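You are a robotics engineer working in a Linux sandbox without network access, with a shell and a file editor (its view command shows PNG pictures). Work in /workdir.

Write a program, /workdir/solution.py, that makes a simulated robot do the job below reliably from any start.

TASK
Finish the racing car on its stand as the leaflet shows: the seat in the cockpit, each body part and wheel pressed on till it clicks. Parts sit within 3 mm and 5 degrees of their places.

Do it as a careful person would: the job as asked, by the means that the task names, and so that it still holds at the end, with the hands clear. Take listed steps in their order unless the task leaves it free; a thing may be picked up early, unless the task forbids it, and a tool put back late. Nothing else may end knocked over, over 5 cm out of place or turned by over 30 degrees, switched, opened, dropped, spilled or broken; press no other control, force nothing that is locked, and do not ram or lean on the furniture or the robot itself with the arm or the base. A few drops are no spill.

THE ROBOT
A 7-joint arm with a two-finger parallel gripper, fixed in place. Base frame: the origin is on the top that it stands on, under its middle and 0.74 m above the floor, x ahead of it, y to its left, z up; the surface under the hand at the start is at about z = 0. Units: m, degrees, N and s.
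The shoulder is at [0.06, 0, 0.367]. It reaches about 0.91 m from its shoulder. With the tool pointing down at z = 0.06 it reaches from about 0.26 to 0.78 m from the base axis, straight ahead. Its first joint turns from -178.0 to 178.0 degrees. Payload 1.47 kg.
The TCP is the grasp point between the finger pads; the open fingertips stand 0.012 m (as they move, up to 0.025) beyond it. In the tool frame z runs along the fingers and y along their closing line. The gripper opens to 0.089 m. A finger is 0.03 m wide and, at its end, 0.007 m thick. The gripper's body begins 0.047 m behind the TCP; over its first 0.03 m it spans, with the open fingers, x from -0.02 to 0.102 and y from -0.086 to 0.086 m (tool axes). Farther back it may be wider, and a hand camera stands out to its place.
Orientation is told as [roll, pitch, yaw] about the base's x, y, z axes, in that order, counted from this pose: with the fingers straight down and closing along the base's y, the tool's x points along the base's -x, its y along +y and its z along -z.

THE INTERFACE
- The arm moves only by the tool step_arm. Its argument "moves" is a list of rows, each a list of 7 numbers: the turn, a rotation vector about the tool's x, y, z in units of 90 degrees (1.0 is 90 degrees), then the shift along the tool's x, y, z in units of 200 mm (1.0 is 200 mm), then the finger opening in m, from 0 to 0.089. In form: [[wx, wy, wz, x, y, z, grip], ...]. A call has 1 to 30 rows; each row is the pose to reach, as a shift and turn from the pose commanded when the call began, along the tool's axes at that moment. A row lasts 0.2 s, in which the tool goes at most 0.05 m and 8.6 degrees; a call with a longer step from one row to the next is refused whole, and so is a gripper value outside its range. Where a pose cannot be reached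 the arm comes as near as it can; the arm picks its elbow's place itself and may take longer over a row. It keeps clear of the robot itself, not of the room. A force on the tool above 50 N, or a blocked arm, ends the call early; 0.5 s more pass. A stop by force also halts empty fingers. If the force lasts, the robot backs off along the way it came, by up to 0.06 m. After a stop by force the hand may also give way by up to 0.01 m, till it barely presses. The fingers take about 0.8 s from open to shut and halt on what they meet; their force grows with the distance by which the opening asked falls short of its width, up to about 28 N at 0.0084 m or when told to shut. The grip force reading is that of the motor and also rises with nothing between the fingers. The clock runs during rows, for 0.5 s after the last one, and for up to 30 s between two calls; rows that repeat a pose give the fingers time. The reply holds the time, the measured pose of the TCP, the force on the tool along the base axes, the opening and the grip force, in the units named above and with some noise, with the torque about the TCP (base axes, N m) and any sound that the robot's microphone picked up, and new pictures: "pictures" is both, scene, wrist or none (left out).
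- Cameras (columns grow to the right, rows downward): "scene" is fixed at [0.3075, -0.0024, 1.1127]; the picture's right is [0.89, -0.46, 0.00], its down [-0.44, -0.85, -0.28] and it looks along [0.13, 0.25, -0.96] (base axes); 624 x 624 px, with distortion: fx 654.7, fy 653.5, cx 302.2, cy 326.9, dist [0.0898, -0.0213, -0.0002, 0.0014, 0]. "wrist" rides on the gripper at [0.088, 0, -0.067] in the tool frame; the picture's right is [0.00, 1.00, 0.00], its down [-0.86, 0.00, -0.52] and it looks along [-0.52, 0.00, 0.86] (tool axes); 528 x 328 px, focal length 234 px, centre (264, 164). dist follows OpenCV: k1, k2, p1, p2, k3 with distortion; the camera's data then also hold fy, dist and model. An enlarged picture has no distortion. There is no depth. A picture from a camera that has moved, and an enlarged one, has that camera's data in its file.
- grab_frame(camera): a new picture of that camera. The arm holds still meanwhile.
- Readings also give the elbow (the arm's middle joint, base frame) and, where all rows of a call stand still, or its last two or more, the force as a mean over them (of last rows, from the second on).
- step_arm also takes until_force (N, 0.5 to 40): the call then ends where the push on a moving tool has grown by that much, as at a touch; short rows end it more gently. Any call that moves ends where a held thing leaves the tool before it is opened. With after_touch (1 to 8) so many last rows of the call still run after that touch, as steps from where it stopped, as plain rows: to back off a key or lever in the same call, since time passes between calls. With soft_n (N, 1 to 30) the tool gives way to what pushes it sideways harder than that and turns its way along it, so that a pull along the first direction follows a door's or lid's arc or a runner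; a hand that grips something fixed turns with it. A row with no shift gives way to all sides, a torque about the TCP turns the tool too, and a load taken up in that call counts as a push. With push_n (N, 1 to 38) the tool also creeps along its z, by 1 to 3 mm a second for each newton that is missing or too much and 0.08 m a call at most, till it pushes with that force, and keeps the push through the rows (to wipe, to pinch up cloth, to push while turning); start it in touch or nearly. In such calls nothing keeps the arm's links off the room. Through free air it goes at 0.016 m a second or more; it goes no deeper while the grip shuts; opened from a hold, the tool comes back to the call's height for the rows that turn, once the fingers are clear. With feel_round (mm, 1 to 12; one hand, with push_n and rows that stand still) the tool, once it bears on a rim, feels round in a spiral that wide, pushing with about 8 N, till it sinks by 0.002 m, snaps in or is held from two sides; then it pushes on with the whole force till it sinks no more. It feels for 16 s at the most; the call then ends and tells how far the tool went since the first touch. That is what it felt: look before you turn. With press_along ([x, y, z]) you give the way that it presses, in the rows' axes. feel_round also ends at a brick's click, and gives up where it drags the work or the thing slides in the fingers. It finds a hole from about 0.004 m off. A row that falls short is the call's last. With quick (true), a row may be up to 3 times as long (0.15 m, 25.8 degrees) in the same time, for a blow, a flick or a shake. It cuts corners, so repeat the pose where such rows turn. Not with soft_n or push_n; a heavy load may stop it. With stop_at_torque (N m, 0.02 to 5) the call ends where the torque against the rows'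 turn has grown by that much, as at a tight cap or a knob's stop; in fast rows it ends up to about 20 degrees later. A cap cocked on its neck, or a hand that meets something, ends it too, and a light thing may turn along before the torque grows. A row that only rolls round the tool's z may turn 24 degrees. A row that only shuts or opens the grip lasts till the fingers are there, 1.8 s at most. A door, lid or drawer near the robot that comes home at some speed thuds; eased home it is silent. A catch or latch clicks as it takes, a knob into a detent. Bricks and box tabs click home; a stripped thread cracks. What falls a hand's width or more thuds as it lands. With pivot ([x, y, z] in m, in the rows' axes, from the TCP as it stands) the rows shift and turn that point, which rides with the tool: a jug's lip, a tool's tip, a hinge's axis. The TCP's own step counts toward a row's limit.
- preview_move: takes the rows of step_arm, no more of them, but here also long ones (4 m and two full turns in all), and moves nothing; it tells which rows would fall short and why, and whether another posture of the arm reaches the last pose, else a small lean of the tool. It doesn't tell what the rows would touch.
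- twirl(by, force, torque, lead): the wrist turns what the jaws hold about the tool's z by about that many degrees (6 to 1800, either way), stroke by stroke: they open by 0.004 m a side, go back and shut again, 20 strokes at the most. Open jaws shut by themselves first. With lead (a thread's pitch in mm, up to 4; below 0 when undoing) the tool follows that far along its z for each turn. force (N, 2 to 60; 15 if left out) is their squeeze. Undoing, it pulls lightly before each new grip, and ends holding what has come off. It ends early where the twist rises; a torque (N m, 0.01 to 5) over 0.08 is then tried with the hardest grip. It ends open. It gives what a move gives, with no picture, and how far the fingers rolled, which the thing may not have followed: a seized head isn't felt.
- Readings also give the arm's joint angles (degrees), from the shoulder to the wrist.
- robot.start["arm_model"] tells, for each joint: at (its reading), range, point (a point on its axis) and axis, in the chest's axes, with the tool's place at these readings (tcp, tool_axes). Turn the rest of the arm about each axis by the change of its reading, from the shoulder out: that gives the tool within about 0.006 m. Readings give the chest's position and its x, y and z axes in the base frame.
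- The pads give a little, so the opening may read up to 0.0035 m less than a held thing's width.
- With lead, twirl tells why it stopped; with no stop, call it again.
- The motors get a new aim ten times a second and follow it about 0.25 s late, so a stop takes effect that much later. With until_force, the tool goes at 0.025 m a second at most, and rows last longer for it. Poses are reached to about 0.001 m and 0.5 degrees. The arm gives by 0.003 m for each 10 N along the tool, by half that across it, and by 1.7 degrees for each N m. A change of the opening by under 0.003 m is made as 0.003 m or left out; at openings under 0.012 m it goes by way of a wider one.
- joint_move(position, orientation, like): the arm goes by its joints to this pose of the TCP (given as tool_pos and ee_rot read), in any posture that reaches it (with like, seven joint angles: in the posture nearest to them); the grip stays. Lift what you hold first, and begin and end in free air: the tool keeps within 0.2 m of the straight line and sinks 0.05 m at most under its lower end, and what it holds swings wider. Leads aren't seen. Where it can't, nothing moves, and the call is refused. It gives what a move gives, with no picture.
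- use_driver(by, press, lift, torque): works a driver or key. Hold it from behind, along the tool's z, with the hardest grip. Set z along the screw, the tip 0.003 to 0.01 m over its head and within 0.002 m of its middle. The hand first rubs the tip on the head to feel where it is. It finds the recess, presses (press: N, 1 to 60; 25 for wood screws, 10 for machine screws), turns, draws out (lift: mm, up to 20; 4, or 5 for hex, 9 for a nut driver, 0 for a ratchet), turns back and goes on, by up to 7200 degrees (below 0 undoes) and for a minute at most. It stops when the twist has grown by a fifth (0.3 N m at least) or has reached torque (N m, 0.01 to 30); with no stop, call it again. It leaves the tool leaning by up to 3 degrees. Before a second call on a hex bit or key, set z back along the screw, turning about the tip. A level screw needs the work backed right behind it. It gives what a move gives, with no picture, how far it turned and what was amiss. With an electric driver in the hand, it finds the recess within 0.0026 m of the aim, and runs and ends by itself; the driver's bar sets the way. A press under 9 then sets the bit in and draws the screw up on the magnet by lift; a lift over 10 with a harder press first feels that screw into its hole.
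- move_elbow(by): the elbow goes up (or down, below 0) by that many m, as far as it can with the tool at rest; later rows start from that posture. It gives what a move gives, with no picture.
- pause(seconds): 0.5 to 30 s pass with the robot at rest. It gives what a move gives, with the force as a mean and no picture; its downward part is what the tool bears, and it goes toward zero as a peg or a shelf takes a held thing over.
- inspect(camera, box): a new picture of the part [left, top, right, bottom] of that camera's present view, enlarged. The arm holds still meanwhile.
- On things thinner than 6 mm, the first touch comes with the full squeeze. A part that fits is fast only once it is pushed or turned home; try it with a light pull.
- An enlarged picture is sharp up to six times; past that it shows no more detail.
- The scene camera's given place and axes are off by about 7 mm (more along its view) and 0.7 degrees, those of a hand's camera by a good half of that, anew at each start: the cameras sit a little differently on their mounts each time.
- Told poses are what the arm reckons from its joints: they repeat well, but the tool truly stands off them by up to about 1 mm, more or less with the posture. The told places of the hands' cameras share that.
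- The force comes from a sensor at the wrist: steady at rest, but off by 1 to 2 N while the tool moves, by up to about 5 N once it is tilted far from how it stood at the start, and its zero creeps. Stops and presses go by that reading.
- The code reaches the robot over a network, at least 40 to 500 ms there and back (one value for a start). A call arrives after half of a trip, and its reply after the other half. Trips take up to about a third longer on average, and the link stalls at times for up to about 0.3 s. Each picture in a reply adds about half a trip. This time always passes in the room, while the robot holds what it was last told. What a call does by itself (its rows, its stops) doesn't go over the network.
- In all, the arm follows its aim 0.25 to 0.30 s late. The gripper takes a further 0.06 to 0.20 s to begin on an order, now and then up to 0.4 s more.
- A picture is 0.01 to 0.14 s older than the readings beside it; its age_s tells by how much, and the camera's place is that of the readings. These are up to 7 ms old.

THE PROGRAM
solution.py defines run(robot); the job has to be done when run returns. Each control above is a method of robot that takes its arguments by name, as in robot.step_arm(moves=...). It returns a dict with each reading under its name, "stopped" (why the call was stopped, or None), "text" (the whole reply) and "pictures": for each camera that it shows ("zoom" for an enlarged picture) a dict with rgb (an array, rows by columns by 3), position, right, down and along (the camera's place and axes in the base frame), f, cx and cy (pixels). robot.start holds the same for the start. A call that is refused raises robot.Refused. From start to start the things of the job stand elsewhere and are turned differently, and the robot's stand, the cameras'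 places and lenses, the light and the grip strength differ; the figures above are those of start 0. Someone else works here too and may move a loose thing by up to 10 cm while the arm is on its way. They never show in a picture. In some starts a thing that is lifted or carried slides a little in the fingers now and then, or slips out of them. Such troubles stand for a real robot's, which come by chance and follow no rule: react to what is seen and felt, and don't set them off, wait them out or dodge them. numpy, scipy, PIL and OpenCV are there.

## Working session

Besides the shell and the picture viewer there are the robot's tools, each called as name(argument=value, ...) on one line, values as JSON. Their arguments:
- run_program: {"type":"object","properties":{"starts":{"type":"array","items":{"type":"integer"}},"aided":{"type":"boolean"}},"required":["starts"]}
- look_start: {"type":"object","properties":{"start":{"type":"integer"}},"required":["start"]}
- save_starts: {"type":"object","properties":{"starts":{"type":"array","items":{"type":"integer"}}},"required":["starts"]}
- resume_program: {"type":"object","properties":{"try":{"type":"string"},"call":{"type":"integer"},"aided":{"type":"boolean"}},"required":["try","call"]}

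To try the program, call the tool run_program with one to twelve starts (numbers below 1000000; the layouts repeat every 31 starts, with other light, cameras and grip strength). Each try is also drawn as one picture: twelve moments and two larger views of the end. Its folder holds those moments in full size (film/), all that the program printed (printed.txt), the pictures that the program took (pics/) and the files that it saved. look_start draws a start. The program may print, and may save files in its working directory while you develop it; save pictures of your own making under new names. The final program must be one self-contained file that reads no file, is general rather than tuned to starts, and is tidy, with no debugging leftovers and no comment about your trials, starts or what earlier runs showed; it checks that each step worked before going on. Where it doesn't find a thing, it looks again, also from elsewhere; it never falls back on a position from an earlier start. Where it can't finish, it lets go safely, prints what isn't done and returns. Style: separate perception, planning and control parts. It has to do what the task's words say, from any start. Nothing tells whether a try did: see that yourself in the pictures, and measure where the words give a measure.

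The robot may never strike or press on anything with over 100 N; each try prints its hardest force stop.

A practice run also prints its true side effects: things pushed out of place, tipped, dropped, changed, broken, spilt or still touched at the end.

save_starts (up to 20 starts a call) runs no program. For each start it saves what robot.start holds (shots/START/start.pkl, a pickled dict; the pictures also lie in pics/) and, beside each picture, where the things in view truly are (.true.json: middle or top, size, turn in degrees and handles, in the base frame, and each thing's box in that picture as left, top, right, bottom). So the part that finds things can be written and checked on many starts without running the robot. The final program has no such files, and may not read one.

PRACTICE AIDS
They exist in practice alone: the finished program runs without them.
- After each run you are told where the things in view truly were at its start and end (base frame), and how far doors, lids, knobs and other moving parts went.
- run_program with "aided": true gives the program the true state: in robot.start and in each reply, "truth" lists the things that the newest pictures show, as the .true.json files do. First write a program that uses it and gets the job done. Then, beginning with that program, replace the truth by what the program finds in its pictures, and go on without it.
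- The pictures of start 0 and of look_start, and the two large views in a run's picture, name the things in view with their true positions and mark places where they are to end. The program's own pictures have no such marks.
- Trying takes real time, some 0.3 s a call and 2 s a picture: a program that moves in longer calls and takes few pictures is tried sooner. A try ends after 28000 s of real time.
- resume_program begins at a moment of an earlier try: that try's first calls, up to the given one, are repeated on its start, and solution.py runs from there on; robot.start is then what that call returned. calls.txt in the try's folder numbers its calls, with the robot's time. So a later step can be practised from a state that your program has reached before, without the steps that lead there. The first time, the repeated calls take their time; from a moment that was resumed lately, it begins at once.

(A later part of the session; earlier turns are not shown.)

```bash
cd /workdir; wc -l src/*; cat src/70_job.py
```

```text
  172 src/10_geometry.py
  168 src/20_shapes.py
  199 src/30_edges.py
  204 src/40_search.py
  195 src/45_lookout.py
  146 src/50_routes.py
  263 src/55_grips.py
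  119 src/60_arm.py
  390 src/70_job.py
 1856 total


# ======================================================================
# Control: the job
# ======================================================================

ATTEMPTS = 12
WIDE_VIEW = 0.07
LIGHT_TOUCH, TOUCH, PRESS_FORCES = 3.5, 6.0, (26.0, 32.0, 38.0)
# The part in the tool's axes, its width between the fingers, and how often it may still be tried on with this grip.
Held = namedtuple("Held", "load width tries")


class Builder:
    def __init__(self, robot):
        self.arm = Arm(robot)
        self.eyes = Lookout(robot, self.arm)
        self.planner = Planner(robot.start)
        self.held = self.last_spot = None
        self.misses = 0

    # ---- getting about

    def travel(self, goal):
        """Takes the hand over everything to a pose in free air."""
        arm, eyes = self.arm, self.eyes
        things = eyes.obstacles() + ([eyes.car] if eyes.car else [])
        poses = route(arm.polar(), to_polar(goal), arm.opening, self.held and self.held.load, things)
        if poses is None or self.planner.joints.solve(goal) is None:
            raise Trouble("there is no way there")
        if poses and not arm.can_follow(poses):
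            self.straighten_elbow()
            if not arm.can_follow(poses):
                raise Trouble("the arm can't go that way")
        if not arm.follow(poses):
            raise Trouble("the arm was stopped on its way")
        self.straighten_elbow()

    def straighten_elbow(self):
        """Undoes the sideways drift of the elbow."""
        arm = self.arm
        angles = self.planner.joints.solve(arm.aim)
        if angles is not None and np.abs(angles - arm.joints).max() > 20:
            arm.raise_elbow()

    def lookout_pose(self, azimuth):
        return from_polar(np.clip(azimuth, -150, 150), 0.44, LOOKOUT_HEIGHT, 180, 0, -27)

    def looking_at(self, point, distance, twist):
        """An upright tool pose from which the camera has the point in the upper middle of its picture."""
        tool = pose(from_polar(bearing(point), 0, 0, twist)[:3, :3])
        return shift(point - carry(tool @ self.eyes.camera, [0, -0.1 * distance, distance])) @ tool

    # ---- getting to know the bench

    def find_car(self):
        eyes, ahead = self.eyes, bearing(self.arm.tool[:3, 3])
        eyes.car = find_chassis(eyes.first, [eyes.fingers_in(eyes.first), ROBOT_STAND])
        if eyes.car:
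            ahead = bearing(eyes.car.middle)
        first = self.lookout_pose(ahead)
        self.arm.swing(first, self.planner.joints.solve(first))
        for offset in (0, 35, -35, -70, 70, 105, -105):
            self.travel(self.lookout_pose(ahead + offset))
            view = eyes.look()
            eyes.car = find_chassis(view, [eyes.fingers_in(view), ROBOT_STAND])
            if eyes.car:
                return
        raise Trouble("the chassis is nowhere to be seen")

    def get_bearings(self):
        """Finds the car and the leaflet, and calibrates the camera on the chassis."""
        self.find_car()
        eyes, views = self.eyes, []
        for offset in (0, 25, -25, 45):
            self.travel(self.lookout_pose(bearing(eyes.car.middle) + offset))
            views.append(eyes.look())
            if offset == 0:
                whole = eyes.view_of(eyes.car)
            eyes.leaflet = find_leaflet(views, [eyes.fingers_in(view) for view in views], eyes.car)
            if eyes.leaflet and offset:
                break
        if eyes.leaflet is None:
            raise Trouble("the leaflet is nowhere to be seen")
        close, middle = [whole], carry(eyes.car.pose, [0, -0.02, 0.04])
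        for twist in (100, 260, 140, 220):
            self.travel(self.looking_at(middle, 0.25, twist))
            close.append(eyes.look())
            if len(close) > 2 and eyes.calibrate(close):
                break
        else:
            raise Trouble("the chassis doesn't show clearly enough")
        for view in views:
            view.camera = view.told @ eyes.mount
        eyes.leaflet = find_leaflet(views, [eyes.fingers_in(view) for view in views], eyes.car) or eyes.leaflet

    def viewpoints(self, point):
        """Three tool poses from which a spot on the table is seen from different sides."""
        tools = [self.lookout_pose(bearing(point))]
        for twist in (110, 250):
            spot = to_polar(self.looking_at(point * [1, 1, 0], 0.4, twist))
            tools.append(from_polar(spot[0], np.clip(spot[1], 0.3, 0.6), *spot[2:]))
        return tools

    def search(self):
        """Looks over the table, from one spot after another, till no part is missing."""
        eyes, near = self.eyes, self.last_spot
        tools = [] if near is None else list(np.roll(self.viewpoints(near), -self.misses, axis=0))
        tools += [self.lookout_pose(bearing(eyes.car.middle) + offset) for offset in (0, 35, -35, 65, -65)]
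        for across, along in itertools.product((0, -0.25, 0.25), (-0.15, 0.02)):
            tools += self.viewpoints(carry(eyes.car.pose, [across, along, 0]))[1:]
        for tool in tools:
            if not eyes.missing():
                return
            with contextlib.suppress(Trouble):
                self.travel(tool)
                self.arm.set_grip(FULL_OPENING)
                eyes.take_stock(eyes.look(), near)
        eyes.may_be_tipped.update(eyes.missing())

    # ---- taking a part

    def part_for(self, where):
        """The loose part for a place; of two wheels, the one on that side of the car."""
        parts = [body for body in self.eyes.loose if body.name == where.part]
        outward = (self.eyes.car.pose @ where.pose)[:3, 0]
        return max(parts, key=lambda body: body.middle @ outward, default=None)

    def plan_pick(self, part, present=None):
        eyes = self.eyes
        pick = self.planner.pick(part, eyes.place_of(part), eyes.car, eyes.obstacles(but=part), present)
        if pick is None:
            eyes.loose.remove(part)
            self.planner.failed.clear()
            self.last_spot, self.misses = part.middle, self.misses + 1
            raise Trouble("no grip is to be had")
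        return pick

    def approach(self, part):
        """Brings the open hand over a part and looks again, till a grip is planned from right above it."""
        arm, eyes = self.arm, self.eyes
        pick = self.plan_pick(part)
        for _ in range(5):
            above = pick.grip.tool @ shift(0, 0, -APPROACH)
            roomy = room([above], WIDE_VIEW, None, [eyes.car] + eyes.obstacles(), 0.012) >= 0.012
            try:
                arm.set_grip(max(pick.opening, WIDE_VIEW * roomy))
                self.travel(above)
            except Trouble:
                self.planner.failed.add(pick.grip.key)
                raise
            self.last_spot = part.middle
            seen = eyes.refine(part)
            eyes.take_stock(eyes.look(), self.last_spot, but=seen)
            part = seen or self.part_for(eyes.place_of(part))
            if part is None:
                raise Trouble("it has been moved")
            pick = self.plan_pick(part, pick.grip.tool)
            if agree(arm.aim, pick.grip.tool @ shift(0, 0, -APPROACH), 0.015, 15):
                if arm.can_follow(line(arm.aim, pick.grip.tool)):
                    return part, pick
                self.planner.failed.add(pick.grip.key)
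                pick = self.plan_pick(part)
        raise Trouble("there is no good approach")

    def close_on(self, part, pick):
        """Goes down round a part, shuts the fingers and looks how it sits in them."""
        arm, eyes, grip = self.arm, self.eyes, pick.grip
        above = grip.tool @ shift(0, 0, -APPROACH)
        arm.grip = pick.opening
        arm.follow(line(arm.aim, above) + [above] * 2 + line(above, grip.tool @ shift(0, 0, -0.04), 0.02))
        seen = eyes.refine(part)
        if seen is None or not agree(seen.pose, part.pose, 4 * MM, 5):
            arm.go(above)
            raise Trouble("it has been moved")
        arm.go_by((seen.middle - part.middle) * [0.7, 0.7, 0] + 0.02 * grip.tool[:3, 2], 0.05, until_force=TOUCH)
        if arm.go(arm.aim @ shift(0, 0, 0.02), 0.025, until_force=TOUCH) and arm.squeeze(grip.width):
            eyes.loose.remove(seen)
            gripped = seen.at(grip.swivel @ seen.pose)
            load = in_hand(gripped, arm.tool)
            self.held = Held(eyes.load_taken(load) or load, grip.width, 2 * grip.firm)
            return
        self.planner.failed.add(grip.key)
        eyes.may_be_tipped.add(part.name)
        arm.set_grip(max(pick.opening, arm.opening + RELEASE))
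        arm.go(above)
        raise Trouble("the fingers missed it")

    def take(self, where):
        """Picks up the part for a place, or else the one that is in its way, and lifts it clear."""
        arm, eyes = self.arm, self.eyes
        if where.part in eyes.missing():
            self.search()
        part = self.part_for(where)
        if part is None:
            self.misses += 2
            raise Trouble("it is nowhere to be seen")
        part, pick = self.approach(self.planner.first_to_take(part, where, eyes.car, eyes.obstacles(but=part)))
        self.close_on(part, pick)
        if pick.draw.any():
            arm.go_by(pick.draw * EZ, 0.02)
            if not arm.go_by(pick.draw * [1, 1, 0], 0.025, until_force=TOUCH):
                self.back_out(part, pick)
        rise = self.planner.clear_rise(arm.aim, self.held.load, arm.opening, [eyes.car] + eyes.obstacles())
        if not arm.go_by(rise * EZ, 0.025, until_force=TOUCH):
            self.back_out(part, pick)

    def back_out(self, part, pick):
        """Returns a part that has caught on something to where it lay, for another grip."""
        arm, tool = self.arm, pick.grip.tool
        arm.go(shift(0, 0, tool[2, 3] + MM - arm.aim[2, 3]) @ arm.aim, 0.02, until_force=TOUCH)
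        arm.go(tool, 0.02, until_force=TOUCH)
        self.let_go(-APPROACH * tool[:3, 2])
        self.planner.failed.add(pick.grip.key)
        self.eyes.loose.append(part)
        raise Trouble("it doesn't come up freely")

    def check_load(self):
        """Looks how the part sits in the fingers now, and returns that view."""
        arm, eyes, load = self.arm, self.eyes, self.held.load
        view = eyes.view_of(load.at(arm.tool @ load.pose))
        seen = eyes.load_in(view, load)
        self.held = self.held._replace(load=seen or load)
        if seen is None or not agree(seen.pose, load.pose, 5 * MM, 4):
            self.held = self.held._replace(tries=0)
            raise Trouble("it has shifted in the fingers")
        return view

    # ---- putting a part down

    def let_go(self, retreat):
        self.arm.set_grip(self.held.width + RELEASE)
        self.held, self.last_spot = None, self.arm.tool[:3, 3]
        self.arm.go_by(retreat, 0.05)

    def lower(self):
        """Lowers the held part till it touches, and leaves it there."""
        arm = self.arm
        for _ in range(10):
            if arm.push(-EZ, LIGHT_TOUCH):
                break
        self.let_go(-0.05 * arm.aim[:3, 2])

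    def set_down(self):
        """Puts the held part on the table, as nearly upright as the hand allows, where it can be gripped anew."""
        arm, eyes, (load, width, _) = self.arm, self.eyes, self.held
        stance = self.planner.spare_spot(load, width, eyes.place_of(load), eyes.car, eyes.obstacles(), arm.tool[:3, 3])
        if stance is None:
            raise Trouble("there is no room to put it down")
        self.travel(shift(0, 0, 0.015) @ stance.tool)
        self.lower()
        if stance.fall or not agree(arm.aim @ shift(0, 0, 0.05), stance.tool, 4 * MM, 5):
            eyes.may_be_tipped.add(load.name)
        else:
            eyes.loose.append(stance.rest)

    # ---- mounting a part

    def holding_at(self, where, car, offset):
        return car @ shift(offset) @ where.pose @ inverse(self.held.load.pose)

    def line_up(self, where):
        """Brings the held part before its place; returns the car's pose as seen from there."""
        arm, eyes = self.arm, self.eyes
        outward = -inward_at(where, eyes.car.pose)
        self.travel(shift(0.015 * outward) @ self.holding_at(where, eyes.car.pose, where.hover))
        self.check_load()
        load, width, _ = self.held
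        if self.planner.mounting_cost(load, width, where, eyes.car, eyes.obstacles()) >= DETOUR:
            raise Trouble("it has turned in the fingers")
        if not arm.go(self.holding_at(where, eyes.car.pose, where.hover), 0.025, until_force=TOUCH):
            arm.go_by(0.02 * outward)
            raise Trouble("something is in the way")
        view = self.check_load()
        return eyes.car_seen_in(view, load.at(arm.tool @ self.held.load.pose)).pose

    def slip_on(self, where, car):
        """Slides the held part into its place as far as a light push takes it, feeling for the way if need be."""
        arm, inward, clicks = self.arm, inward_at(where, car), self.arm.clicks
        entry, home = self.holding_at(where, car, where.entry), self.holding_at(where, car, np.zeros(3))
        before = shift(-4 * MM * inward) @ entry
        arm.follow(line(arm.aim, before, 2 * MM) + line(before, entry, 2 * MM))
        for width in (0, 2, 4):
            if width:
                arm.feel(inward, width)
            arm.push(inward, LIGHT_TOUCH if where.part == "seat" else TOUCH)
            if arm.clicks > clicks or (home - arm.tool)[:3, 3] @ inward < min(0.36 * np.linalg.norm(where.entry), 5 * MM):
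                return
        arm.go_by(-0.02 * inward, 0.02)
        raise Trouble("it doesn't go on")

    def press(self, inward, clicks):
        """Presses harder and harder till there have been more clicks than these; tells whether there have."""
        for force in PRESS_FORCES:
            if self.arm.clicks == clicks:
                self.arm.push(inward, force)
        return self.arm.clicks > clicks

    def press_bare(self, home, inward, clicks):
        """Presses with shut fingers on a part that is in its place but has not clicked; tells whether it does."""
        arm, before = self.arm, shift(-0.04 * inward) @ home
        arm.set_grip(0.0)
        arm.follow(line(arm.aim, shift(0, 0, 0.05) @ before) + line(shift(0, 0, 0.05) @ before, before, 0.01))
        arm.push(inward, TOUCH) or arm.push(inward, TOUCH)
        clicked = self.press(inward, clicks)
        arm.go_by(-0.015 * inward, 0.05)
        arm.go(shift(0, 0, 0.07) @ home)
        arm.set_grip(FULL_OPENING)
        return clicked

    def mount(self, where):
        """Puts the held part in its place, presses it on, lets go and looks whether it is there."""
        arm, eyes = self.arm, self.eyes
        self.held = self.held._replace(tries=self.held.tries - 1)
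        car, clicks = self.line_up(where), arm.clicks
        self.slip_on(where, car)
        inward, home = inward_at(where, car), self.holding_at(where, car, np.zeros(3))
        needs_click = where.part != "seat"
        clicked = needs_click and self.press(inward, clicks)
        self.let_go(0.07 * EZ)
        arm.set_grip(FULL_OPENING)
        body, in_place = eyes.part_on_car(where)
        if needs_click and not clicked and body is not None:
            clicked = self.press_bare(home, inward, clicks)
            body, in_place = eyes.part_on_car(where)
        if clicked or (in_place and not needs_click):
            eyes.note_mounted(where)
            return
        eyes.may_be_tipped.add(where.part)
        eyes.loose += [body] if body is not None else []
        raise Trouble("it isn't home")

    # ---- the whole job

    def note_if_dropped(self):
        """Tries the grip, and gives the held part up as fallen if the fingers find nothing."""
        arm = self.arm
        with contextlib.suppress(Trouble):
            arm.squeeze(self.held.width)
        if arm.opening < arm.grip + 4 * MM:
            self.eyes.may_be_tipped.add(self.held.load.name)
            self.held, self.last_spot = None, arm.tool[:3, 3]

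    def finish(self, where):
        """Does one step of the leaflet; tells whether it is done."""
        eyes, self.misses = self.eyes, 0
        for _ in range(ATTEMPTS):
            if self.misses > 4:
                break
            try:
                if self.held is None:
                    self.take(where)
                load, width, tries = self.held
                if (load.name == where.part and tries > 0
                        and self.planner.mounting_cost(load, width, where, eyes.car, eyes.obstacles()) < DETOUR):
                    self.mount(where)
                    return True
                self.set_down()
            except Trouble as trouble:
                print(f"{where.title}: {trouble}")
                if self.held is not None:
                    self.note_if_dropped()
        return False

    def stand_clear(self):
        """Puts down what the hand still holds, and lifts the hand away from everything."""
        arm = self.arm
        for free_hand in (self.set_down, self.lower):
            if self.held is not None:
                with contextlib.suppress(Trouble):
                    free_hand()
        spot = arm.polar()
        with contextlib.suppress(Trouble):
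            self.travel(from_polar(spot[0], np.clip(spot[1], 0.32, 0.42), max(spot[2], 0.28), np.clip(spot[3], 30, 330)))


def run(robot):
    builder = Builder(robot)
    try:
        builder.get_bearings()
        builder.search()
        builder.eyes.note_cradles()
        for where in STEPS:
            if not builder.finish(where):
                break
    except Trouble as trouble:
        print(f"Stopped: {trouble}")
    builder.stand_clear()
    left = [where.title for where in builder.eyes.to_do]
    print("Not done: " + ", ".join(left) if left else "Done: the car is finished")
```

```bash
cd /workdir; cat src/10_geometry.py src/20_shapes.py
```

```text
import contextlib
import functools
import itertools
import math
from collections import namedtuple

import cv2
import numpy as np
from scipy.spatial import ConvexHull

MM = 0.001
EX, EY, EZ = np.eye(3)


# ======================================================================
# Geometry: poses are 4 x 4 matrices, things are unions of convex solids
# ======================================================================

def pose(rotation=np.eye(3), position=(0.0, 0.0, 0.0)):
    matrix = np.eye(4)
    matrix[:3, :3], matrix[:3, 3] = rotation, position
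    return matrix


def shift(*xyz):
    return pose(position=xyz[0] if len(xyz) == 1 else xyz)


def rotation(vector):
    return cv2.Rodrigues(np.array(vector, float))[0]


def rotation_vector(matrix):
    return cv2.Rodrigues(np.ascontiguousarray(matrix[:3, :3]))[0].ravel()


def turn(axis, degrees):
    return pose(rotation(np.asarray(axis) * math.radians(degrees)))


def hinge_between(first, second):
    """Axis and degrees of the least turn that takes one unit vector to another."""
    axis = np.cross(first, second)
    if np.linalg.norm(axis) < 1e-6:
        axis = np.cross(first, EX if abs(first[0]) < 0.9 else EY)
    return axis / np.linalg.norm(axis), math.degrees(math.acos(np.clip(first @ second, -1.0, 1.0)))


def turn_onto(first, second):
    return turn(*hinge_between(first, second))


def nudge(six):
    """The pose for three shifts followed by a rotation vector."""
    return pose(rotation(six[3:6]), six[:3])


def inverse(matrix):
    return pose(matrix[:3, :3].T, -matrix[:3, :3].T @ matrix[:3, 3])


def carry(matrix, points):
    return np.asarray(points) @ matrix[:3, :3].T + matrix[:3, 3]


def heading(matrix):
    """Degrees by which a pose's y axis is turned about the vertical."""
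    return math.degrees(math.atan2(-matrix[0, 1], matrix[1, 1]))


def apart(first, second):
    """Distance (m) and angle (degrees) between two poses."""
    step = inverse(first) @ second
    return np.linalg.norm(step[:3, 3]), math.degrees(np.linalg.norm(rotation_vector(step)))


def agree(first, second, distance, degrees):
    return bool(np.less(apart(first, second), (distance, degrees)).all())


def wrap(degrees):
    return (degrees + 180.0) % 360.0 - 180.0


class Solid:
    """A convex piece, given by points in mm. Its outline is matched to pictures unless it is plain."""

    def __init__(self, stuff, points, plain=False):
        self.stuff, self.plain = stuff, plain
        self.points = np.array(points, float) * MM
        self.planes = np.unique(ConvexHull(self.points).equations.round(7), axis=0)
        self.middle = (self.points.min(0) + self.points.max(0)) / 2
        self.radius = np.linalg.norm(self.points - self.middle, axis=1).max()

    def hit(self, eye, rays):
        """How far each ray from the eye runs till it enters the solid; infinite where it misses."""
        gaps = self.planes[:, :3] @ eye + self.planes[:, 3]
        rates = rays @ self.planes[:, :3].T
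        rates[np.abs(rates) < 1e-9] = 1e-9
        runs = -gaps / rates
        enter = np.where(rates < 0, runs, 0.0).max(1)
        leave = np.where(rates > 0, runs, np.inf).min(1)
        return np.where(enter < leave, enter, np.inf)

    def gap(self, points):
        """How far all the points lie outside one and the same face."""
        return ((points @ self.planes[:, :3].T).min(0) + self.planes[:, 3]).max()


class Body:
    """A named shape at a pose."""

    def __init__(self, name, solids, where=np.eye(4)):
        self.name, self.solids, self.pose = name, solids, where
        self.points = [carry(where, solid.points) for solid in solids]
        self.lows = np.array([points.min(0) for points in self.points])
        self.highs = np.array([points.max(0) for points in self.points])
        self.low, self.high = self.lows.min(0), self.highs.max(0)
        self.middle = (self.low + self.high) / 2

    def at(self, where):
        return Body(self.name, self.solids, where)

    def gap(self, others, enough):
        """A lower bound on the distance from the other bodies, negative in a clash; at most what is enough."""
        least = enough
        for other in others:
            if max((other.low - self.high).max(), (self.low - other.high).max()) >= least:
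                continue
            boxes = np.maximum(other.lows - self.highs[:, None], self.lows[:, None] - other.highs).max(2)
            into_own, into_other = inverse(self.pose), inverse(other.pose)
            for mine, theirs in np.argwhere(boxes < least):
                gap = max(boxes[mine, theirs], self.solids[mine].gap(carry(into_own, other.points[theirs])))
                if gap < least:
                    least = min(least, max(gap, other.solids[theirs].gap(carry(into_other, self.points[mine]))))
        return least


def corners(x, y, z, bevel=0.0):
    """Corner points of a box with these ranges, its edges cut by the bevel."""
    if not bevel:
        return list(itertools.product(x, y, z))
    inner = [(low + bevel, high - bevel) for low, high in (x, y, z)]
    return corners(x, *inner[1:]) + corners(inner[0], y, inner[2]) + corners(*inner[:2], z)


def prism(x, outline):
    """Points of an outline in y and z, drawn out over a range of x."""
    return [(side, y, z) for side in x for y, z in outline]


def lathe(y, z, profile, sides=20):
    """Points of a round piece along x through (y, z); the profile lists (x, radius)."""
    angles = np.arange(sides) * 2 * math.pi / sides
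    return [(x, y + r * math.cos(a), z + r * math.sin(a)) for x, r in profile for a in angles]


def loft(stations, squareness):
    """Points of a shell on a flat foot; the stations list (y, left, right, height)."""
    angles = np.radians([0, 6, 18, 32, 45, 58, 72, 84, 90])
    arch = np.c_[np.cos(angles), np.sin(angles)].clip(0) ** (2 / squareness)
    arch = np.r_[arch, arch[:-1] * [-1, 1]]
    return [((left + right) / 2 + (right - left) / 2 * across, y, height * up)
            for y, left, right, height in stations for across, up in arch]


def mirrored(points):
    return [(-x, y, z) for x, y, z in points]


def both_sides(stuff, points, plain=False):
    return [Solid(stuff, points, plain), Solid(stuff, mirrored(points), plain)]


# ======================================================================
# The kit, in mm. The car's nose points along -y; parts stand on z = 0
# ======================================================================

def span(half, middle=0.0):
    return middle - half, middle + half


def stud(x, y, z):
    return (corners(span(3, x), span(7, y), (z, z + 4.9)) + corners(span(1.5, x), span(5.5, y), (z + 6.4,)))


def axle(y, collar):
    """Collar, stub and wishbones on both sides; the collar's outer face stands at x = collar."""
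    wishbones = corners((10,), span(19, y), (33, 48)) + corners((collar - 5,), span(3, y), span(3, AXLE_HEIGHT))
    return (both_sides("dark", lathe(y, AXLE_HEIGHT, [(collar - 4.75, 5.9), (collar, 5.9)]))
            + both_sides("steel", lathe(y, AXLE_HEIGHT, [(collar, 2.9), (collar + 12.3, 2.9)], 8), plain=True)
            + both_sides("dark", wishbones, plain=True))


def tyre(ring, half):
    return ([Solid("dark", lathe(0, 0, [(-half, 18.4), (2 - half, 20.9), (half - 2, 20.9), (half, 18.4)], 32))]
            + both_sides(ring, lathe(0, 0, [(half - 0.1, 18.05), (half + 0.05, 18.05)], 24))
            + both_sides("dark", lathe(0, 0, [(half - 0.1, 15.25), (half + 0.1, 15.25)], 24))
            + [Solid("gold", lathe(0, 0, [(half, HUB_RADIUS), (half + 0.15, HUB_RADIUS)], 16), plain=True)])


def symmetric_loft(stations, squareness):
    return loft([(y, -half, half, height) for y, half, height in stations], squareness)


AXLE_HEIGHT, HUB_RADIUS = 49.6, 12.5
FRONT_AXLE, REAR_AXLE = -82.7, 93.3
FLOOR_PLAN = [(16, -50.6), (41.9, -20.7), (41.9, 57.2), (16, 69.1)]
CHASSIS = [
    Solid("dark", corners(span(7.9), (-144.6, -100), (29.0, 32.7), 0.4)),
    Solid("dark", corners(span(11.85), (-102.5, -38.8), (31.0, 49.5), 1.1)),
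    Solid("dark", corners(span(14.8), (5.4, 113.0), (30.7, 49.3), 1.1)),
    Solid("dark", corners(span(9.9), (110, 139.15), (33.5, 49.3), 1.1)),
    Solid("dark", [(side * x, y, z) for x, y in FLOOR_PLAN for side in (-1, 1) for z in (30.7, 33.25)]),
    Solid("brown", corners(span(33.9), (-73.7, 76.0), (0, 9.1), 0.4)),
    Solid("teal", corners(span(15), (-38.8, -32.15), (33.25, 55.5), 0.9)),
    Solid("teal", corners(span(15), (0.55, 5.4), (33.25, 55.5), 0.9)),
    Solid("teal", corners(span(14), (-37, 4), (33.25, 36.0)), plain=True),
    *both_sides("teal", corners((10.4, 15), (-38.8, 5.4), (33.25, 55.5), 0.9)),
    *[Solid("white", stud(*at)) for at in [(0, -130.8, 32.7), (0, -72.75, 49.5), (0, 41.3, 49.3), (0, 125.25, 49.3),
                                           (28.55, 17.3, 33.25), (-28.55, 17.3, 33.25)]],
    *axle(FRONT_AXLE, 39.9),
    *axle(REAR_AXLE, 35.9),
]
SEAT = [
    Solid("yellow", corners(span(9.9), span(15.85), (0, 8.85), 0.9)),
    Solid("yellow", prism(span(9), [(0.15, 8.5), (15.85, 8.5), (15.9, 34.8), (15, 35.7), (9.7, 35.7), (8.8, 34.8)])
          + prism(span(9.9), [(1.05, 8.5), (14.95, 8.5), (15, 34.8), (9.7, 34.8)])),
]
POD = loft([(y, -12.8, outer, height) for y, outer, height in [
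    (-28.4, 10.9, 20.1), (-25.4, 12.15, 22.5), (-19.3, 12.6, 23.05), (-8.1, 12.65, 22.6), (2, 12.6, 21.75),
    (10.15, 10.7, 19.3), (18.3, 7.5, 15.9), (28.4, -0.1, 9.45)]], 4.7)
NOSE = symmetric_loft([(-50.3, 4.3, 4.5), (-44.3, 6.1, 6.9), (-34.2, 7.85, 9.8), (-20.1, 9.5, 12.85), (0, 11.1, 15.7),
                       (25.2, 12.5, 17.4), (50.3, 13.6, 17.85)], 4.9)
COWL = symmetric_loft([(-50.45, 13.15, 32.9), (-46.4, 14.15, 35.2), (-38.4, 14.7, 35.2), (-26.2, 14.65, 33.0),
                       (-12.1, 14.55, 29.4), (5, 12.9, 23.05), (28.3, 9.85, 14.3), (50.45, 6.05, 6.9)], 4.2)
AEROFOIL = [
    Solid("white", corners(span(8), (-9.6, 12.3), (0, 13), 0.7)),
    *both_sides("white", prism((8, 49.9), [(-13.3, 0.65), (-13.3, 1.65), (3.35, 3.6), (3.35, 2.1)])),
    *both_sides("teal", prism((13.1, 49.9), [(3.4, 4.65), (3.4, 3.45), (12.8, 9.3), (12.8, 10.5)])),
    *both_sides("white", prism((49.9, 52.3), [(-14.45, 0), (14, 0), (14.2, 14.8), (-2.2, 13.2), (-14.45, 6.1)])),
]
SPOILER = [
    *both_sides("teal", prism((26.1, 28.25), [(-7, 0), (9.5, 0), (13.55, 19), (13.6, 40.7), (-13.1, 38.7), (-13.1, 20.2)])),
    Solid("white", prism(span(26.1), [(-11.15, 28.85), (-11.15, 28.5), (1.45, 31.65), (1.45, 32.0)])),
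    Solid("white", prism(span(26.1), [(1.9, 33.15), (1.9, 32.8), (12.55, 38.75), (12.55, 39.1)])),
    Solid("dark", corners(span(7.9), (-12.05, 9.5), (0, 9.9), 0.6)),
    Solid("dark", corners(span(26.1), (-6.7, 8.2), (9.1, 9.8))),
]
SHAPES = {
    "seat": SEAT, "right pod": [Solid("teal", POD)], "left pod": [Solid("teal", mirrored(POD))],
    "cowl": [Solid("white", COWL)], "aerofoil": AEROFOIL, "nose": [Solid("teal", NOSE)], "spoiler": SPOILER,
    "front wheel": tyre("yellow", 10.5), "rear wheel": tyre("red", 13.5),
}
CRADLE = [Solid("wood", corners(span(18), span(15), (0, 1.5))),
          Solid("wood", corners(span(18), (11, 15), (0, 5))), Solid("wood", corners(span(18), (-15, -11), (0, 5)))]
LEAFLET = [Solid("white", prism(span(212.5), [(-3, 0), (139, 268), (148, 268), (160, 0)]))]
ROBOT_STAND = Body("stand", [Solid("dark", corners((-235, 145), (-135, 225), (65, 100)), plain=True),
                             Solid("white", corners(span(75, 60), span(75), (100, 450)), plain=True)])
FULL_OPENING = 0.089
FINGER_ENDS = [0, 1, 3, 4]


def is_wheel(body):
    return body.name.endswith("wheel")


def tipped(body):
    """Degrees by which a part is off standing upright; a wheel stands on its tread."""
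    if is_wheel(body):
        return math.degrees(math.asin(min(1.0, abs(body.pose[2, 0]))))
    return math.degrees(math.acos(np.clip(body.pose[2, 2], -1.0, 1.0)))


def is_upright(body):
    return tipped(body) < 10


def spun_towards(wheel, direction):
    """A wheel turned on its axle so that its z axis comes nearest to the direction."""
    local = wheel.pose[:3, :3].T @ direction
    return wheel.at(wheel.pose @ turn(EX, math.degrees(math.atan2(-local[1], local[2]))))


def on_table(body):
    """The body moved so that it touches the table, with its middle over the origin."""
    return body.at(shift(*-body.middle[:2], -body.low[2]) @ body.pose)


@functools.cache
def balanced_points(name):
    """A part's outermost points, counted from its centre of mass."""
    points = np.concatenate([solid.points for solid in SHAPES[name]])
    wedges = np.concatenate([solid.points[ConvexHull(solid.points).simplices] for solid in SHAPES[name]])
    tips = np.concatenate([[solid.points.mean(0)] * len(ConvexHull(solid.points).simplices) for solid in SHAPES[name]])
    volumes = np.abs(np.linalg.det(wedges - tips[:, None]))
    return points[ConvexHull(points).vertices] - volumes @ (wedges.sum(1) + tips) / 4 / volumes.sum()


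@functools.cache
def resting(name):
    """The ways in which a part can lie on the table, the upright one first."""
    part, points = Body(name, SHAPES[name]), balanced_points(name)
    downs = [-EZ]
    faces = ConvexHull(points).equations
    for down in (EX, -EX) if is_wheel(part) else faces[np.argsort(-faces[:, 3]), :3]:
        ring = [down + 0.14 * np.cross(down, way) for way in itertools.product((-0.7, 0, 0.7), repeat=3)]
        heights = (points @ np.transpose(ring / np.linalg.norm(ring, axis=1, keepdims=True))).max(0)
        if (points @ down).max() < min(heights.min() + 1e-6, 30 * MM) and (np.array(downs) @ down).max() < 0.9:
            downs.append(down)
    return [on_table(part.at(turn_onto(down, -EZ))) for down in downs]


def fingertip(opening):
    """How far the fingertips stand beyond the TCP; the fingers swing on links."""
    return math.sqrt(0.055 ** 2 - (opening / 2 - 0.009) ** 2) - 0.030


@functools.cache
def hand_solids(millimetres):
    inner, tip = millimetres / 2, fingertip(millimetres * MM) / MM
    finger = [corners(span(16), (inner, inner + 7), (tip - 52, tip)),
              corners(span(9), (inner, inner + 7), (tip - 5,)) + corners(span(9), (inner, inner + 14), (tip - 52, tip - 13)),
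              corners(span(19), (max(inner - 6, 0), inner + 22), (tip - 40,))
              + corners(span(19), (0, inner + 42), (-80, min(tip - 52, -47)))]
    rest = [corners(span(38), span(52), (-140, -70)), corners((72, 105), span(17), (-90, -54)),
            corners((30, 90), span(17), (-135, -85)), corners((-63, -38), span(25), (-125, -78)),
            corners(span(48), span(48), (-290, -140), 14)]
    return [Solid("dark", points, plain=True)
            for points in finger + [[(x, -y, z) for x, y, z in points] for points in finger] + rest]


def hand(tool, opening):
    """The gripper with its camera and wrist, in the tool's axes."""
    return Body("hand", hand_solids(round(opening / MM)), tool)


def fingers(tool, opening):
    """The part of the hand that its camera sees."""
    return Body("hand", hand_solids(round(opening / MM))[:6], tool)
```

```bash
cd /workdir; cat src/60_arm.py src/45_lookout.py
```

```text
# ======================================================================
# Control: the arm
# ======================================================================

class Trouble(Exception):
    """A move or a check that did not come out as planned."""


class Arm:
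    """Moves the tool through poses in the base frame, and keeps track of the pose last commanded."""

    def __init__(self, robot):
        self.robot = robot
        self.grip, self.squeezing, self.clicks = FULL_OPENING, False, 0
        self.read(robot.start)

    def read(self, reply, aim=None):
        self.tool = tool_pose(reply["tool_pos"], reply["ee_rot"])
        self.joints = np.array(reply["joint angles"], float)
        self.opening = reply["gripper_width"]
        self.stopped = bool(reply["stopped"]) or "out of reach" in reply["text"]
        self.dropped = "left the tool" in (reply["stopped"] or "")
        self.clicks += any(line.startswith("heard") and ("snap" in line or "click" in line)
                           for line in reply["text"].splitlines())
        self.aim = self.tool if aim is None or self.stopped else aim

    def polar(self):
        """The present polar pose, its twist counted as the last joint stands."""
        spot = to_polar(self.aim)
        joint = self.joints[6] + 180
        spot[3] = joint + wrap(spot[3] - joint)
        return spot

    def rows(self, poses):
        rows, last = [], np.zeros(3)
        for goal in poses:
            step = inverse(self.aim) @ goal
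            vector = rotation_vector(step)
            if vector @ last < -1:
                vector *= 1 - 2 * math.pi / np.linalg.norm(vector)
            rows.append([*(vector / (math.pi / 2)).tolist(), *(step[:3, 3] / 0.2).tolist(), float(self.grip)])
            last = vector
        return rows

    def step(self, poses, **options):
        try:
            self.read(self.robot.step_arm(moves=self.rows(poses), **options), poses[-1])
        except self.robot.Refused as refusal:
            raise Trouble(f"a move was refused ({refusal})") from None
        if self.dropped and self.squeezing:
            raise Trouble("it slipped out of the fingers")

    def settle(self):
        """Gives the arm time to catch up, then counts on from where it stands if it still is off its aim."""
        if not agree(self.aim, self.tool, 1.5 * MM, 1.0):
            self.step([self.aim] * 2)
        if not agree(self.aim, self.tool, 1.5 * MM, 1.0):
            self.aim = self.tool

    def follow(self, poses, **options):
        """Runs through the poses; tells whether it came to their end."""
        for first in range(0, len(poses), 24):
            self.step(poses[first:first + 24], **options)
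            if self.stopped:
                return False
        self.settle()
        return not poses or agree(poses[-1], self.tool, 4 * MM, 2.5)

    def go(self, goal, speed=0.1, **options):
        return self.follow(line(self.aim, goal, 0.2 * speed), **options)

    def go_by(self, offset, speed=0.1, **options):
        return self.go(shift(offset) @ self.aim, speed, **options)

    def push(self, direction, force):
        """Creeps along a direction till the tool meets that force and lets up; tells whether it met it."""
        self.step([shift(direction * k * MM) @ self.aim for k in range(1, 31)], until_force=force)
        return self.stopped

    def feel(self, direction, width):
        """Feels round in a spiral so many mm wide while pushing lightly, till what is held sinks in."""
        self.step([self.aim] * 30, push_n=9.0, feel_round=width, press_along=(self.aim[:3, :3].T @ direction).tolist())
        self.aim = self.tool

    def set_grip(self, opening):
        self.grip, self.squeezing = min(opening, FULL_OPENING), False
        self.step([self.aim] * 2)

    def squeeze(self, width):
        """Grips with the full force; tells whether something that wide is between the fingers.

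        They are not told to shut, for their tips would then swing down onto the table if they missed."""
        self.set_grip(width - 14 * MM if width > 26 * MM else 0.0)
        self.step([self.aim] * 3)
        self.squeezing = True
        return -6 * MM < self.opening - width < 3 * MM

    def swing(self, goal, angles):
        """Goes to a pose by the joints, into the posture nearest to the angles; tells whether it could."""
        try:
            self.read(self.robot.joint_move(position=goal[:3, 3].tolist(), orientation=tool_angles(goal).tolist(),
                                            like=angles.tolist()), goal)
        except self.robot.Refused:
            return False
        self.settle()
        return not self.stopped

    def raise_elbow(self):
        with contextlib.suppress(self.robot.Refused):
            self.read(self.robot.move_elbow(by=0.3), self.aim)

    def can_follow(self, poses):
        some = poses[::-1][::math.ceil(len(poses) / 30)][::-1]
        try:
            return "fall short" not in self.robot.preview_move(moves=self.rows(some))["text"]
        except self.robot.Refused:
            return False


# ======================================================================
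# Perception: the hand's camera and what is known of the bench
# ======================================================================

ANY_STUFF = ["white", "teal", "yellow", "red", "dark"]
# How far things may be from where they are thought to be: three shifts (m) and three turns (rad).
CAR_LEEWAY = [0.6 * MM] * 3 + [0.002] * 3
JUST_GRIPPED = (2 * MM, 1.5 * MM, 0.15 * MM, 0.004, 0.003, 0.04)
ASKEW = (4 * MM, 2 * MM, 4 * MM, 0.1, 0.15, 0.1)
SLID = (3 * MM, 0.3 * MM, 3 * MM, 0.01, 0.1, 0.01)


class Lookout:
    """Takes the pictures, and keeps track of the car, the leaflet and the loose parts."""

    def __init__(self, robot, arm):
        self.robot, self.arm = robot, arm
        self.first = View(robot.start["pictures"]["wrist"])
        self.camera = inverse(arm.tool) @ self.first.told
        self.mount = np.eye(4)
        self.car = self.leaflet = None
        self.loose, self.cradles = [], []
        self.to_do = list(STEPS)
        self.may_be_tipped = set()

    def look(self):
        return View(self.robot.grab_frame(camera="wrist")["pictures"]["wrist"], self.mount)

    def close_up(self, points, border):
        """An enlarged view that takes in the points with a border (m) round them."""
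        seen = carry(inverse(self.arm.tool @ self.camera @ self.mount), points)
        pixels, size = self.first.pixels(seen).clip(0, self.first.size), self.first.size
        wanted = np.ptp(pixels, axis=0) + 2 * border * self.first.f / max(seen[:, 2].mean(), 0.05)
        half = size / 2 * np.clip((wanted / size).max(), 1 / 6, 1)
        middle = ((pixels.min(0) + pixels.max(0)) / 2).clip(half, size - half)
        box = np.r_[middle - half, middle + half].round().astype(int).tolist()
        return View(self.robot.inspect(camera="wrist", box=box)["pictures"]["zoom"], self.mount)

    def view_of(self, body):
        return self.close_up(np.concatenate(body.points), 0.025)

    def tool_in(self, view):
        return view.told @ inverse(self.camera)

    def fingers_in(self, view):
        return fingers(self.tool_in(view), self.arm.opening)

    def around(self, but=None):
        return [body for body in [ROBOT_STAND, self.leaflet] + self.loose if body is not None and body is not but]

    def obstacles(self, but=None):
        """Everything beside the car that the hand has to keep off."""
        return self.around(but) + self.cradles

    def known(self, view, but=None):
        """Everything that a view is expected to show."""
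        return [self.car, self.fingers_in(view)] + self.around(but)

    def calibrate(self, views):
        """Finds the camera's true place on the hand and the car's on the table, from views of the bare chassis."""
        level = shift(*self.car.pose[:2, 3], 0) @ turn(EZ, heading(self.car.pose))
        hands = {view: self.fingers_in(view) for view in views}
        numbers, support, _ = adjust(
            CHASSIS, views, lambda numbers, view: inverse(view.told @ nudge(numbers[:6])) @ level @ nudge(numbers[6:]),
            lambda numbers, view: [(hands[view].solids, inverse(view.told @ nudge(numbers[:6])) @ hands[view].pose)],
            [0.005, 0.005, 0.008, 0.007, 0.007, 0.007, 0.01, 0.01, 0.3 * MM, 0.001, 0.001, 0.02],
            (0.016, 0.012, 0.008, 0.005, 0.003, 0.0015, 0.001))
        if support > 0.55:
            self.mount, self.car = nudge(numbers[:6]), self.car.at(level @ nudge(numbers[6:]))
            for view in views:
                view.camera = view.told @ self.mount
        return support > 0.55

    # ---- the loose parts

    def place_of(self, part):
        """The first free place on the car that takes a part like this."""
        return next(where for where in self.to_do if where.part == part.name)

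    def missing(self):
        names = [where.part for where in self.to_do]
        for body in self.loose:
            names.remove(body.name)
        return names

    def take_stock(self, view, near=None, but=None):
        """Forgets the parts that are gone from their spots, and looks closely at anything new while some are missing."""
        for body in list(self.loose):
            if body is not but and self.is_gone(body, view):
                self.loose.remove(body)
        near = self.car.middle if near is None else near
        patches = Evidence(view, self.known(view)).patches(ANY_STUFF, 0.015, 150, 12000)
        for spot, width in sorted(patches, key=lambda patch: math.dist(patch[0], near)):
            if self.missing() and self.may_hold_part(spot) and width < 0.25:
                self.examine(spot, width)

    def is_gone(self, body, view):
        pixels = view.project(np.concatenate(body.points))
        if not view.holds(pixels).all():
            return False
        evidence = Evidence(view, self.known(view, but=body))
        in_sight = evidence.open[pixels[:, 1].astype(int), pixels[:, 0].astype(int)].mean() > 0.6
        return in_sight and all(share < 0.1 for _, share, _ in evidence.judge([body], 3 * MM))

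    def may_hold_part(self, spot):
        across, along, _ = carry(inverse(self.car.pose), spot)
        return abs(across) < 0.5 and -0.5 < along < 0.36 and within_reach(spot, 0.92)

    def lying(self, names):
        """The ways in which these parts may be lying."""
        return [body for name in sorted(set(names)) for body in resting(name)[:None if name in self.may_be_tipped else 1]]

    def examine(self, spot, width):
        """Takes a close-up of a patch and notes the parts that it is made of."""
        half = max(width / 2, 0.03)
        close = self.close_up(spot + half * np.array([EX, -EX, EY, -EY]), 0.02)
        for _ in range(3):
            left = [(patch, size) for patch, size in Evidence(close, self.known(close)).patches(ANY_STUFF, 0.015, 120, 12000)
                    if math.dist(patch, spot) < half]
            if not left or not self.missing():
                return
            body, _ = recognise(close, *max(left, key=lambda patch: patch[1]), self.lying(self.missing()), self.known(close))
            if body is None or body.gap([self.car] + self.around(), 0) < -3 * MM:
                return
            self.loose.append(body)

    def note_cradles(self):
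        """Marks the cradles that the wheels stand in."""
        self.cradles = [Body("cradle", CRADLE, shift(*body.middle[:2], 0) @ turn(EZ, heading(body.pose)))
                        for body in self.loose if is_wheel(body)]

    def refine(self, part):
        """The loose part as a close-up from near by shows it, or None where it isn't there."""
        view = self.view_of(part)
        known = self.known(view, but=part)
        body, support = fit(part, [view], known, leeway(part), (0.005, 0.003, 0.0015, 0.001))
        if support < 0.65:
            other, its_support = recognise(view, part.middle, 0.0, self.lying([part.name]), known)
            body, support = (other, its_support) if its_support > support + 0.1 else (body, support)
        share = max([share for _, share, _ in Evidence(view, known).judge([body], 0)], default=0.0)
        self.loose.remove(part)
        if support < 0.4 or support + share / 2 < 0.62:
            return None
        self.loose.append(facing_right(body, view) if is_wheel(body) else body)
        return self.loose[-1]

    # ---- parts in the hand and on the car

    def fit_load(self, view, load, spreads, reach):
        """A part in the fingers fitted to a view, in the tool's axes, with the share of its outline that shows."""
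        tool = self.tool_in(view)
        body, support = fit(load.at(tool @ load.pose), [view], self.known(view), spreads,
                            (reach, reach / 2, 0.0015, 0.001), tool)
        return in_hand(body, tool), support

    def load_taken(self, load):
        """A part as it has settled between the fingers that just shut on it; None if that doesn't show."""
        view = self.view_of(load.at(self.arm.tool @ load.pose))
        fits = (self.fit_load(view, load, *leave) for leave in ((JUST_GRIPPED, 3 * MM), (ASKEW, 6 * MM)))
        return next((body for body, support in fits if support > 0.5), None)

    def load_in(self, view, load):
        """A carried part as a view shows it, whether it has slid in the fingers or not; None if it doesn't show."""
        seen, support = self.fit_load(view, load, JUST_GRIPPED, 2 * MM)
        if support > 0.6 and agree(seen.pose, load.pose, 0.6 * MM, 1.0):
            return load
        slides = itertools.product(np.arange(-12, 13, 6) * MM, (-6 * MM, 0, 6 * MM), range(-24, 25, 12))
        guesses = [load.at(shift(x, 0, z) @ turn(EY, angle) @ load.pose) for x, z, angle in slides]
        fits = [(seen, support)] + [self.fit_load(view, guess, SLID, 4 * MM) for guess in guesses]
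        seen, support = max(fits, key=lambda found: found[1] - np.dot(apart(found[0].pose, load.pose), (8, 0.008)))
        return seen if support > 0.45 else None

    def car_seen_in(self, view, part):
        """The car as it appears from where the arm stands now, with a part before it."""
        car, support = fit(self.car, [view], [self.fingers_in(view), part] + self.around(), CAR_LEEWAY, (0.002, 0.001, 0.001))
        return car if support > 0.4 else self.car

    def part_on_car(self, where):
        """The part as it is seen at its place, and whether it sits as it should; None where it isn't seen there."""
        expected = Body(where.part, SHAPES[where.part], self.car.pose @ where.pose)
        view = self.view_of(expected)
        car = self.car_seen_in(view, expected)
        expected = expected.at(car.pose @ where.pose)
        spreads = [2 * MM, 0.7 * MM, 0.7 * MM] if is_wheel(expected) else [0.7 * MM, 0.7 * MM, 2 * MM]
        body, support = fit(expected, [view], [self.fingers_in(view), car] + self.around(), spreads + [0.03] * 3,
                            (0.005, 0.003, 0.0015, 0.001), car.pose)
        body = spun_towards(body, EZ) if is_wheel(body) else body
        return (body, agree(expected.pose, body.pose, 3 * MM, 5)) if support > 0.45 else (None, False)

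    def note_mounted(self, where):
        added = [Solid(solid.stuff, carry(where.pose, solid.points) / MM, solid.plain) for solid in SHAPES[where.part]]
        self.car = Body("car", self.car.solids + added, self.car.pose)
        self.to_do = [other for other in self.to_do if other is not where]
```

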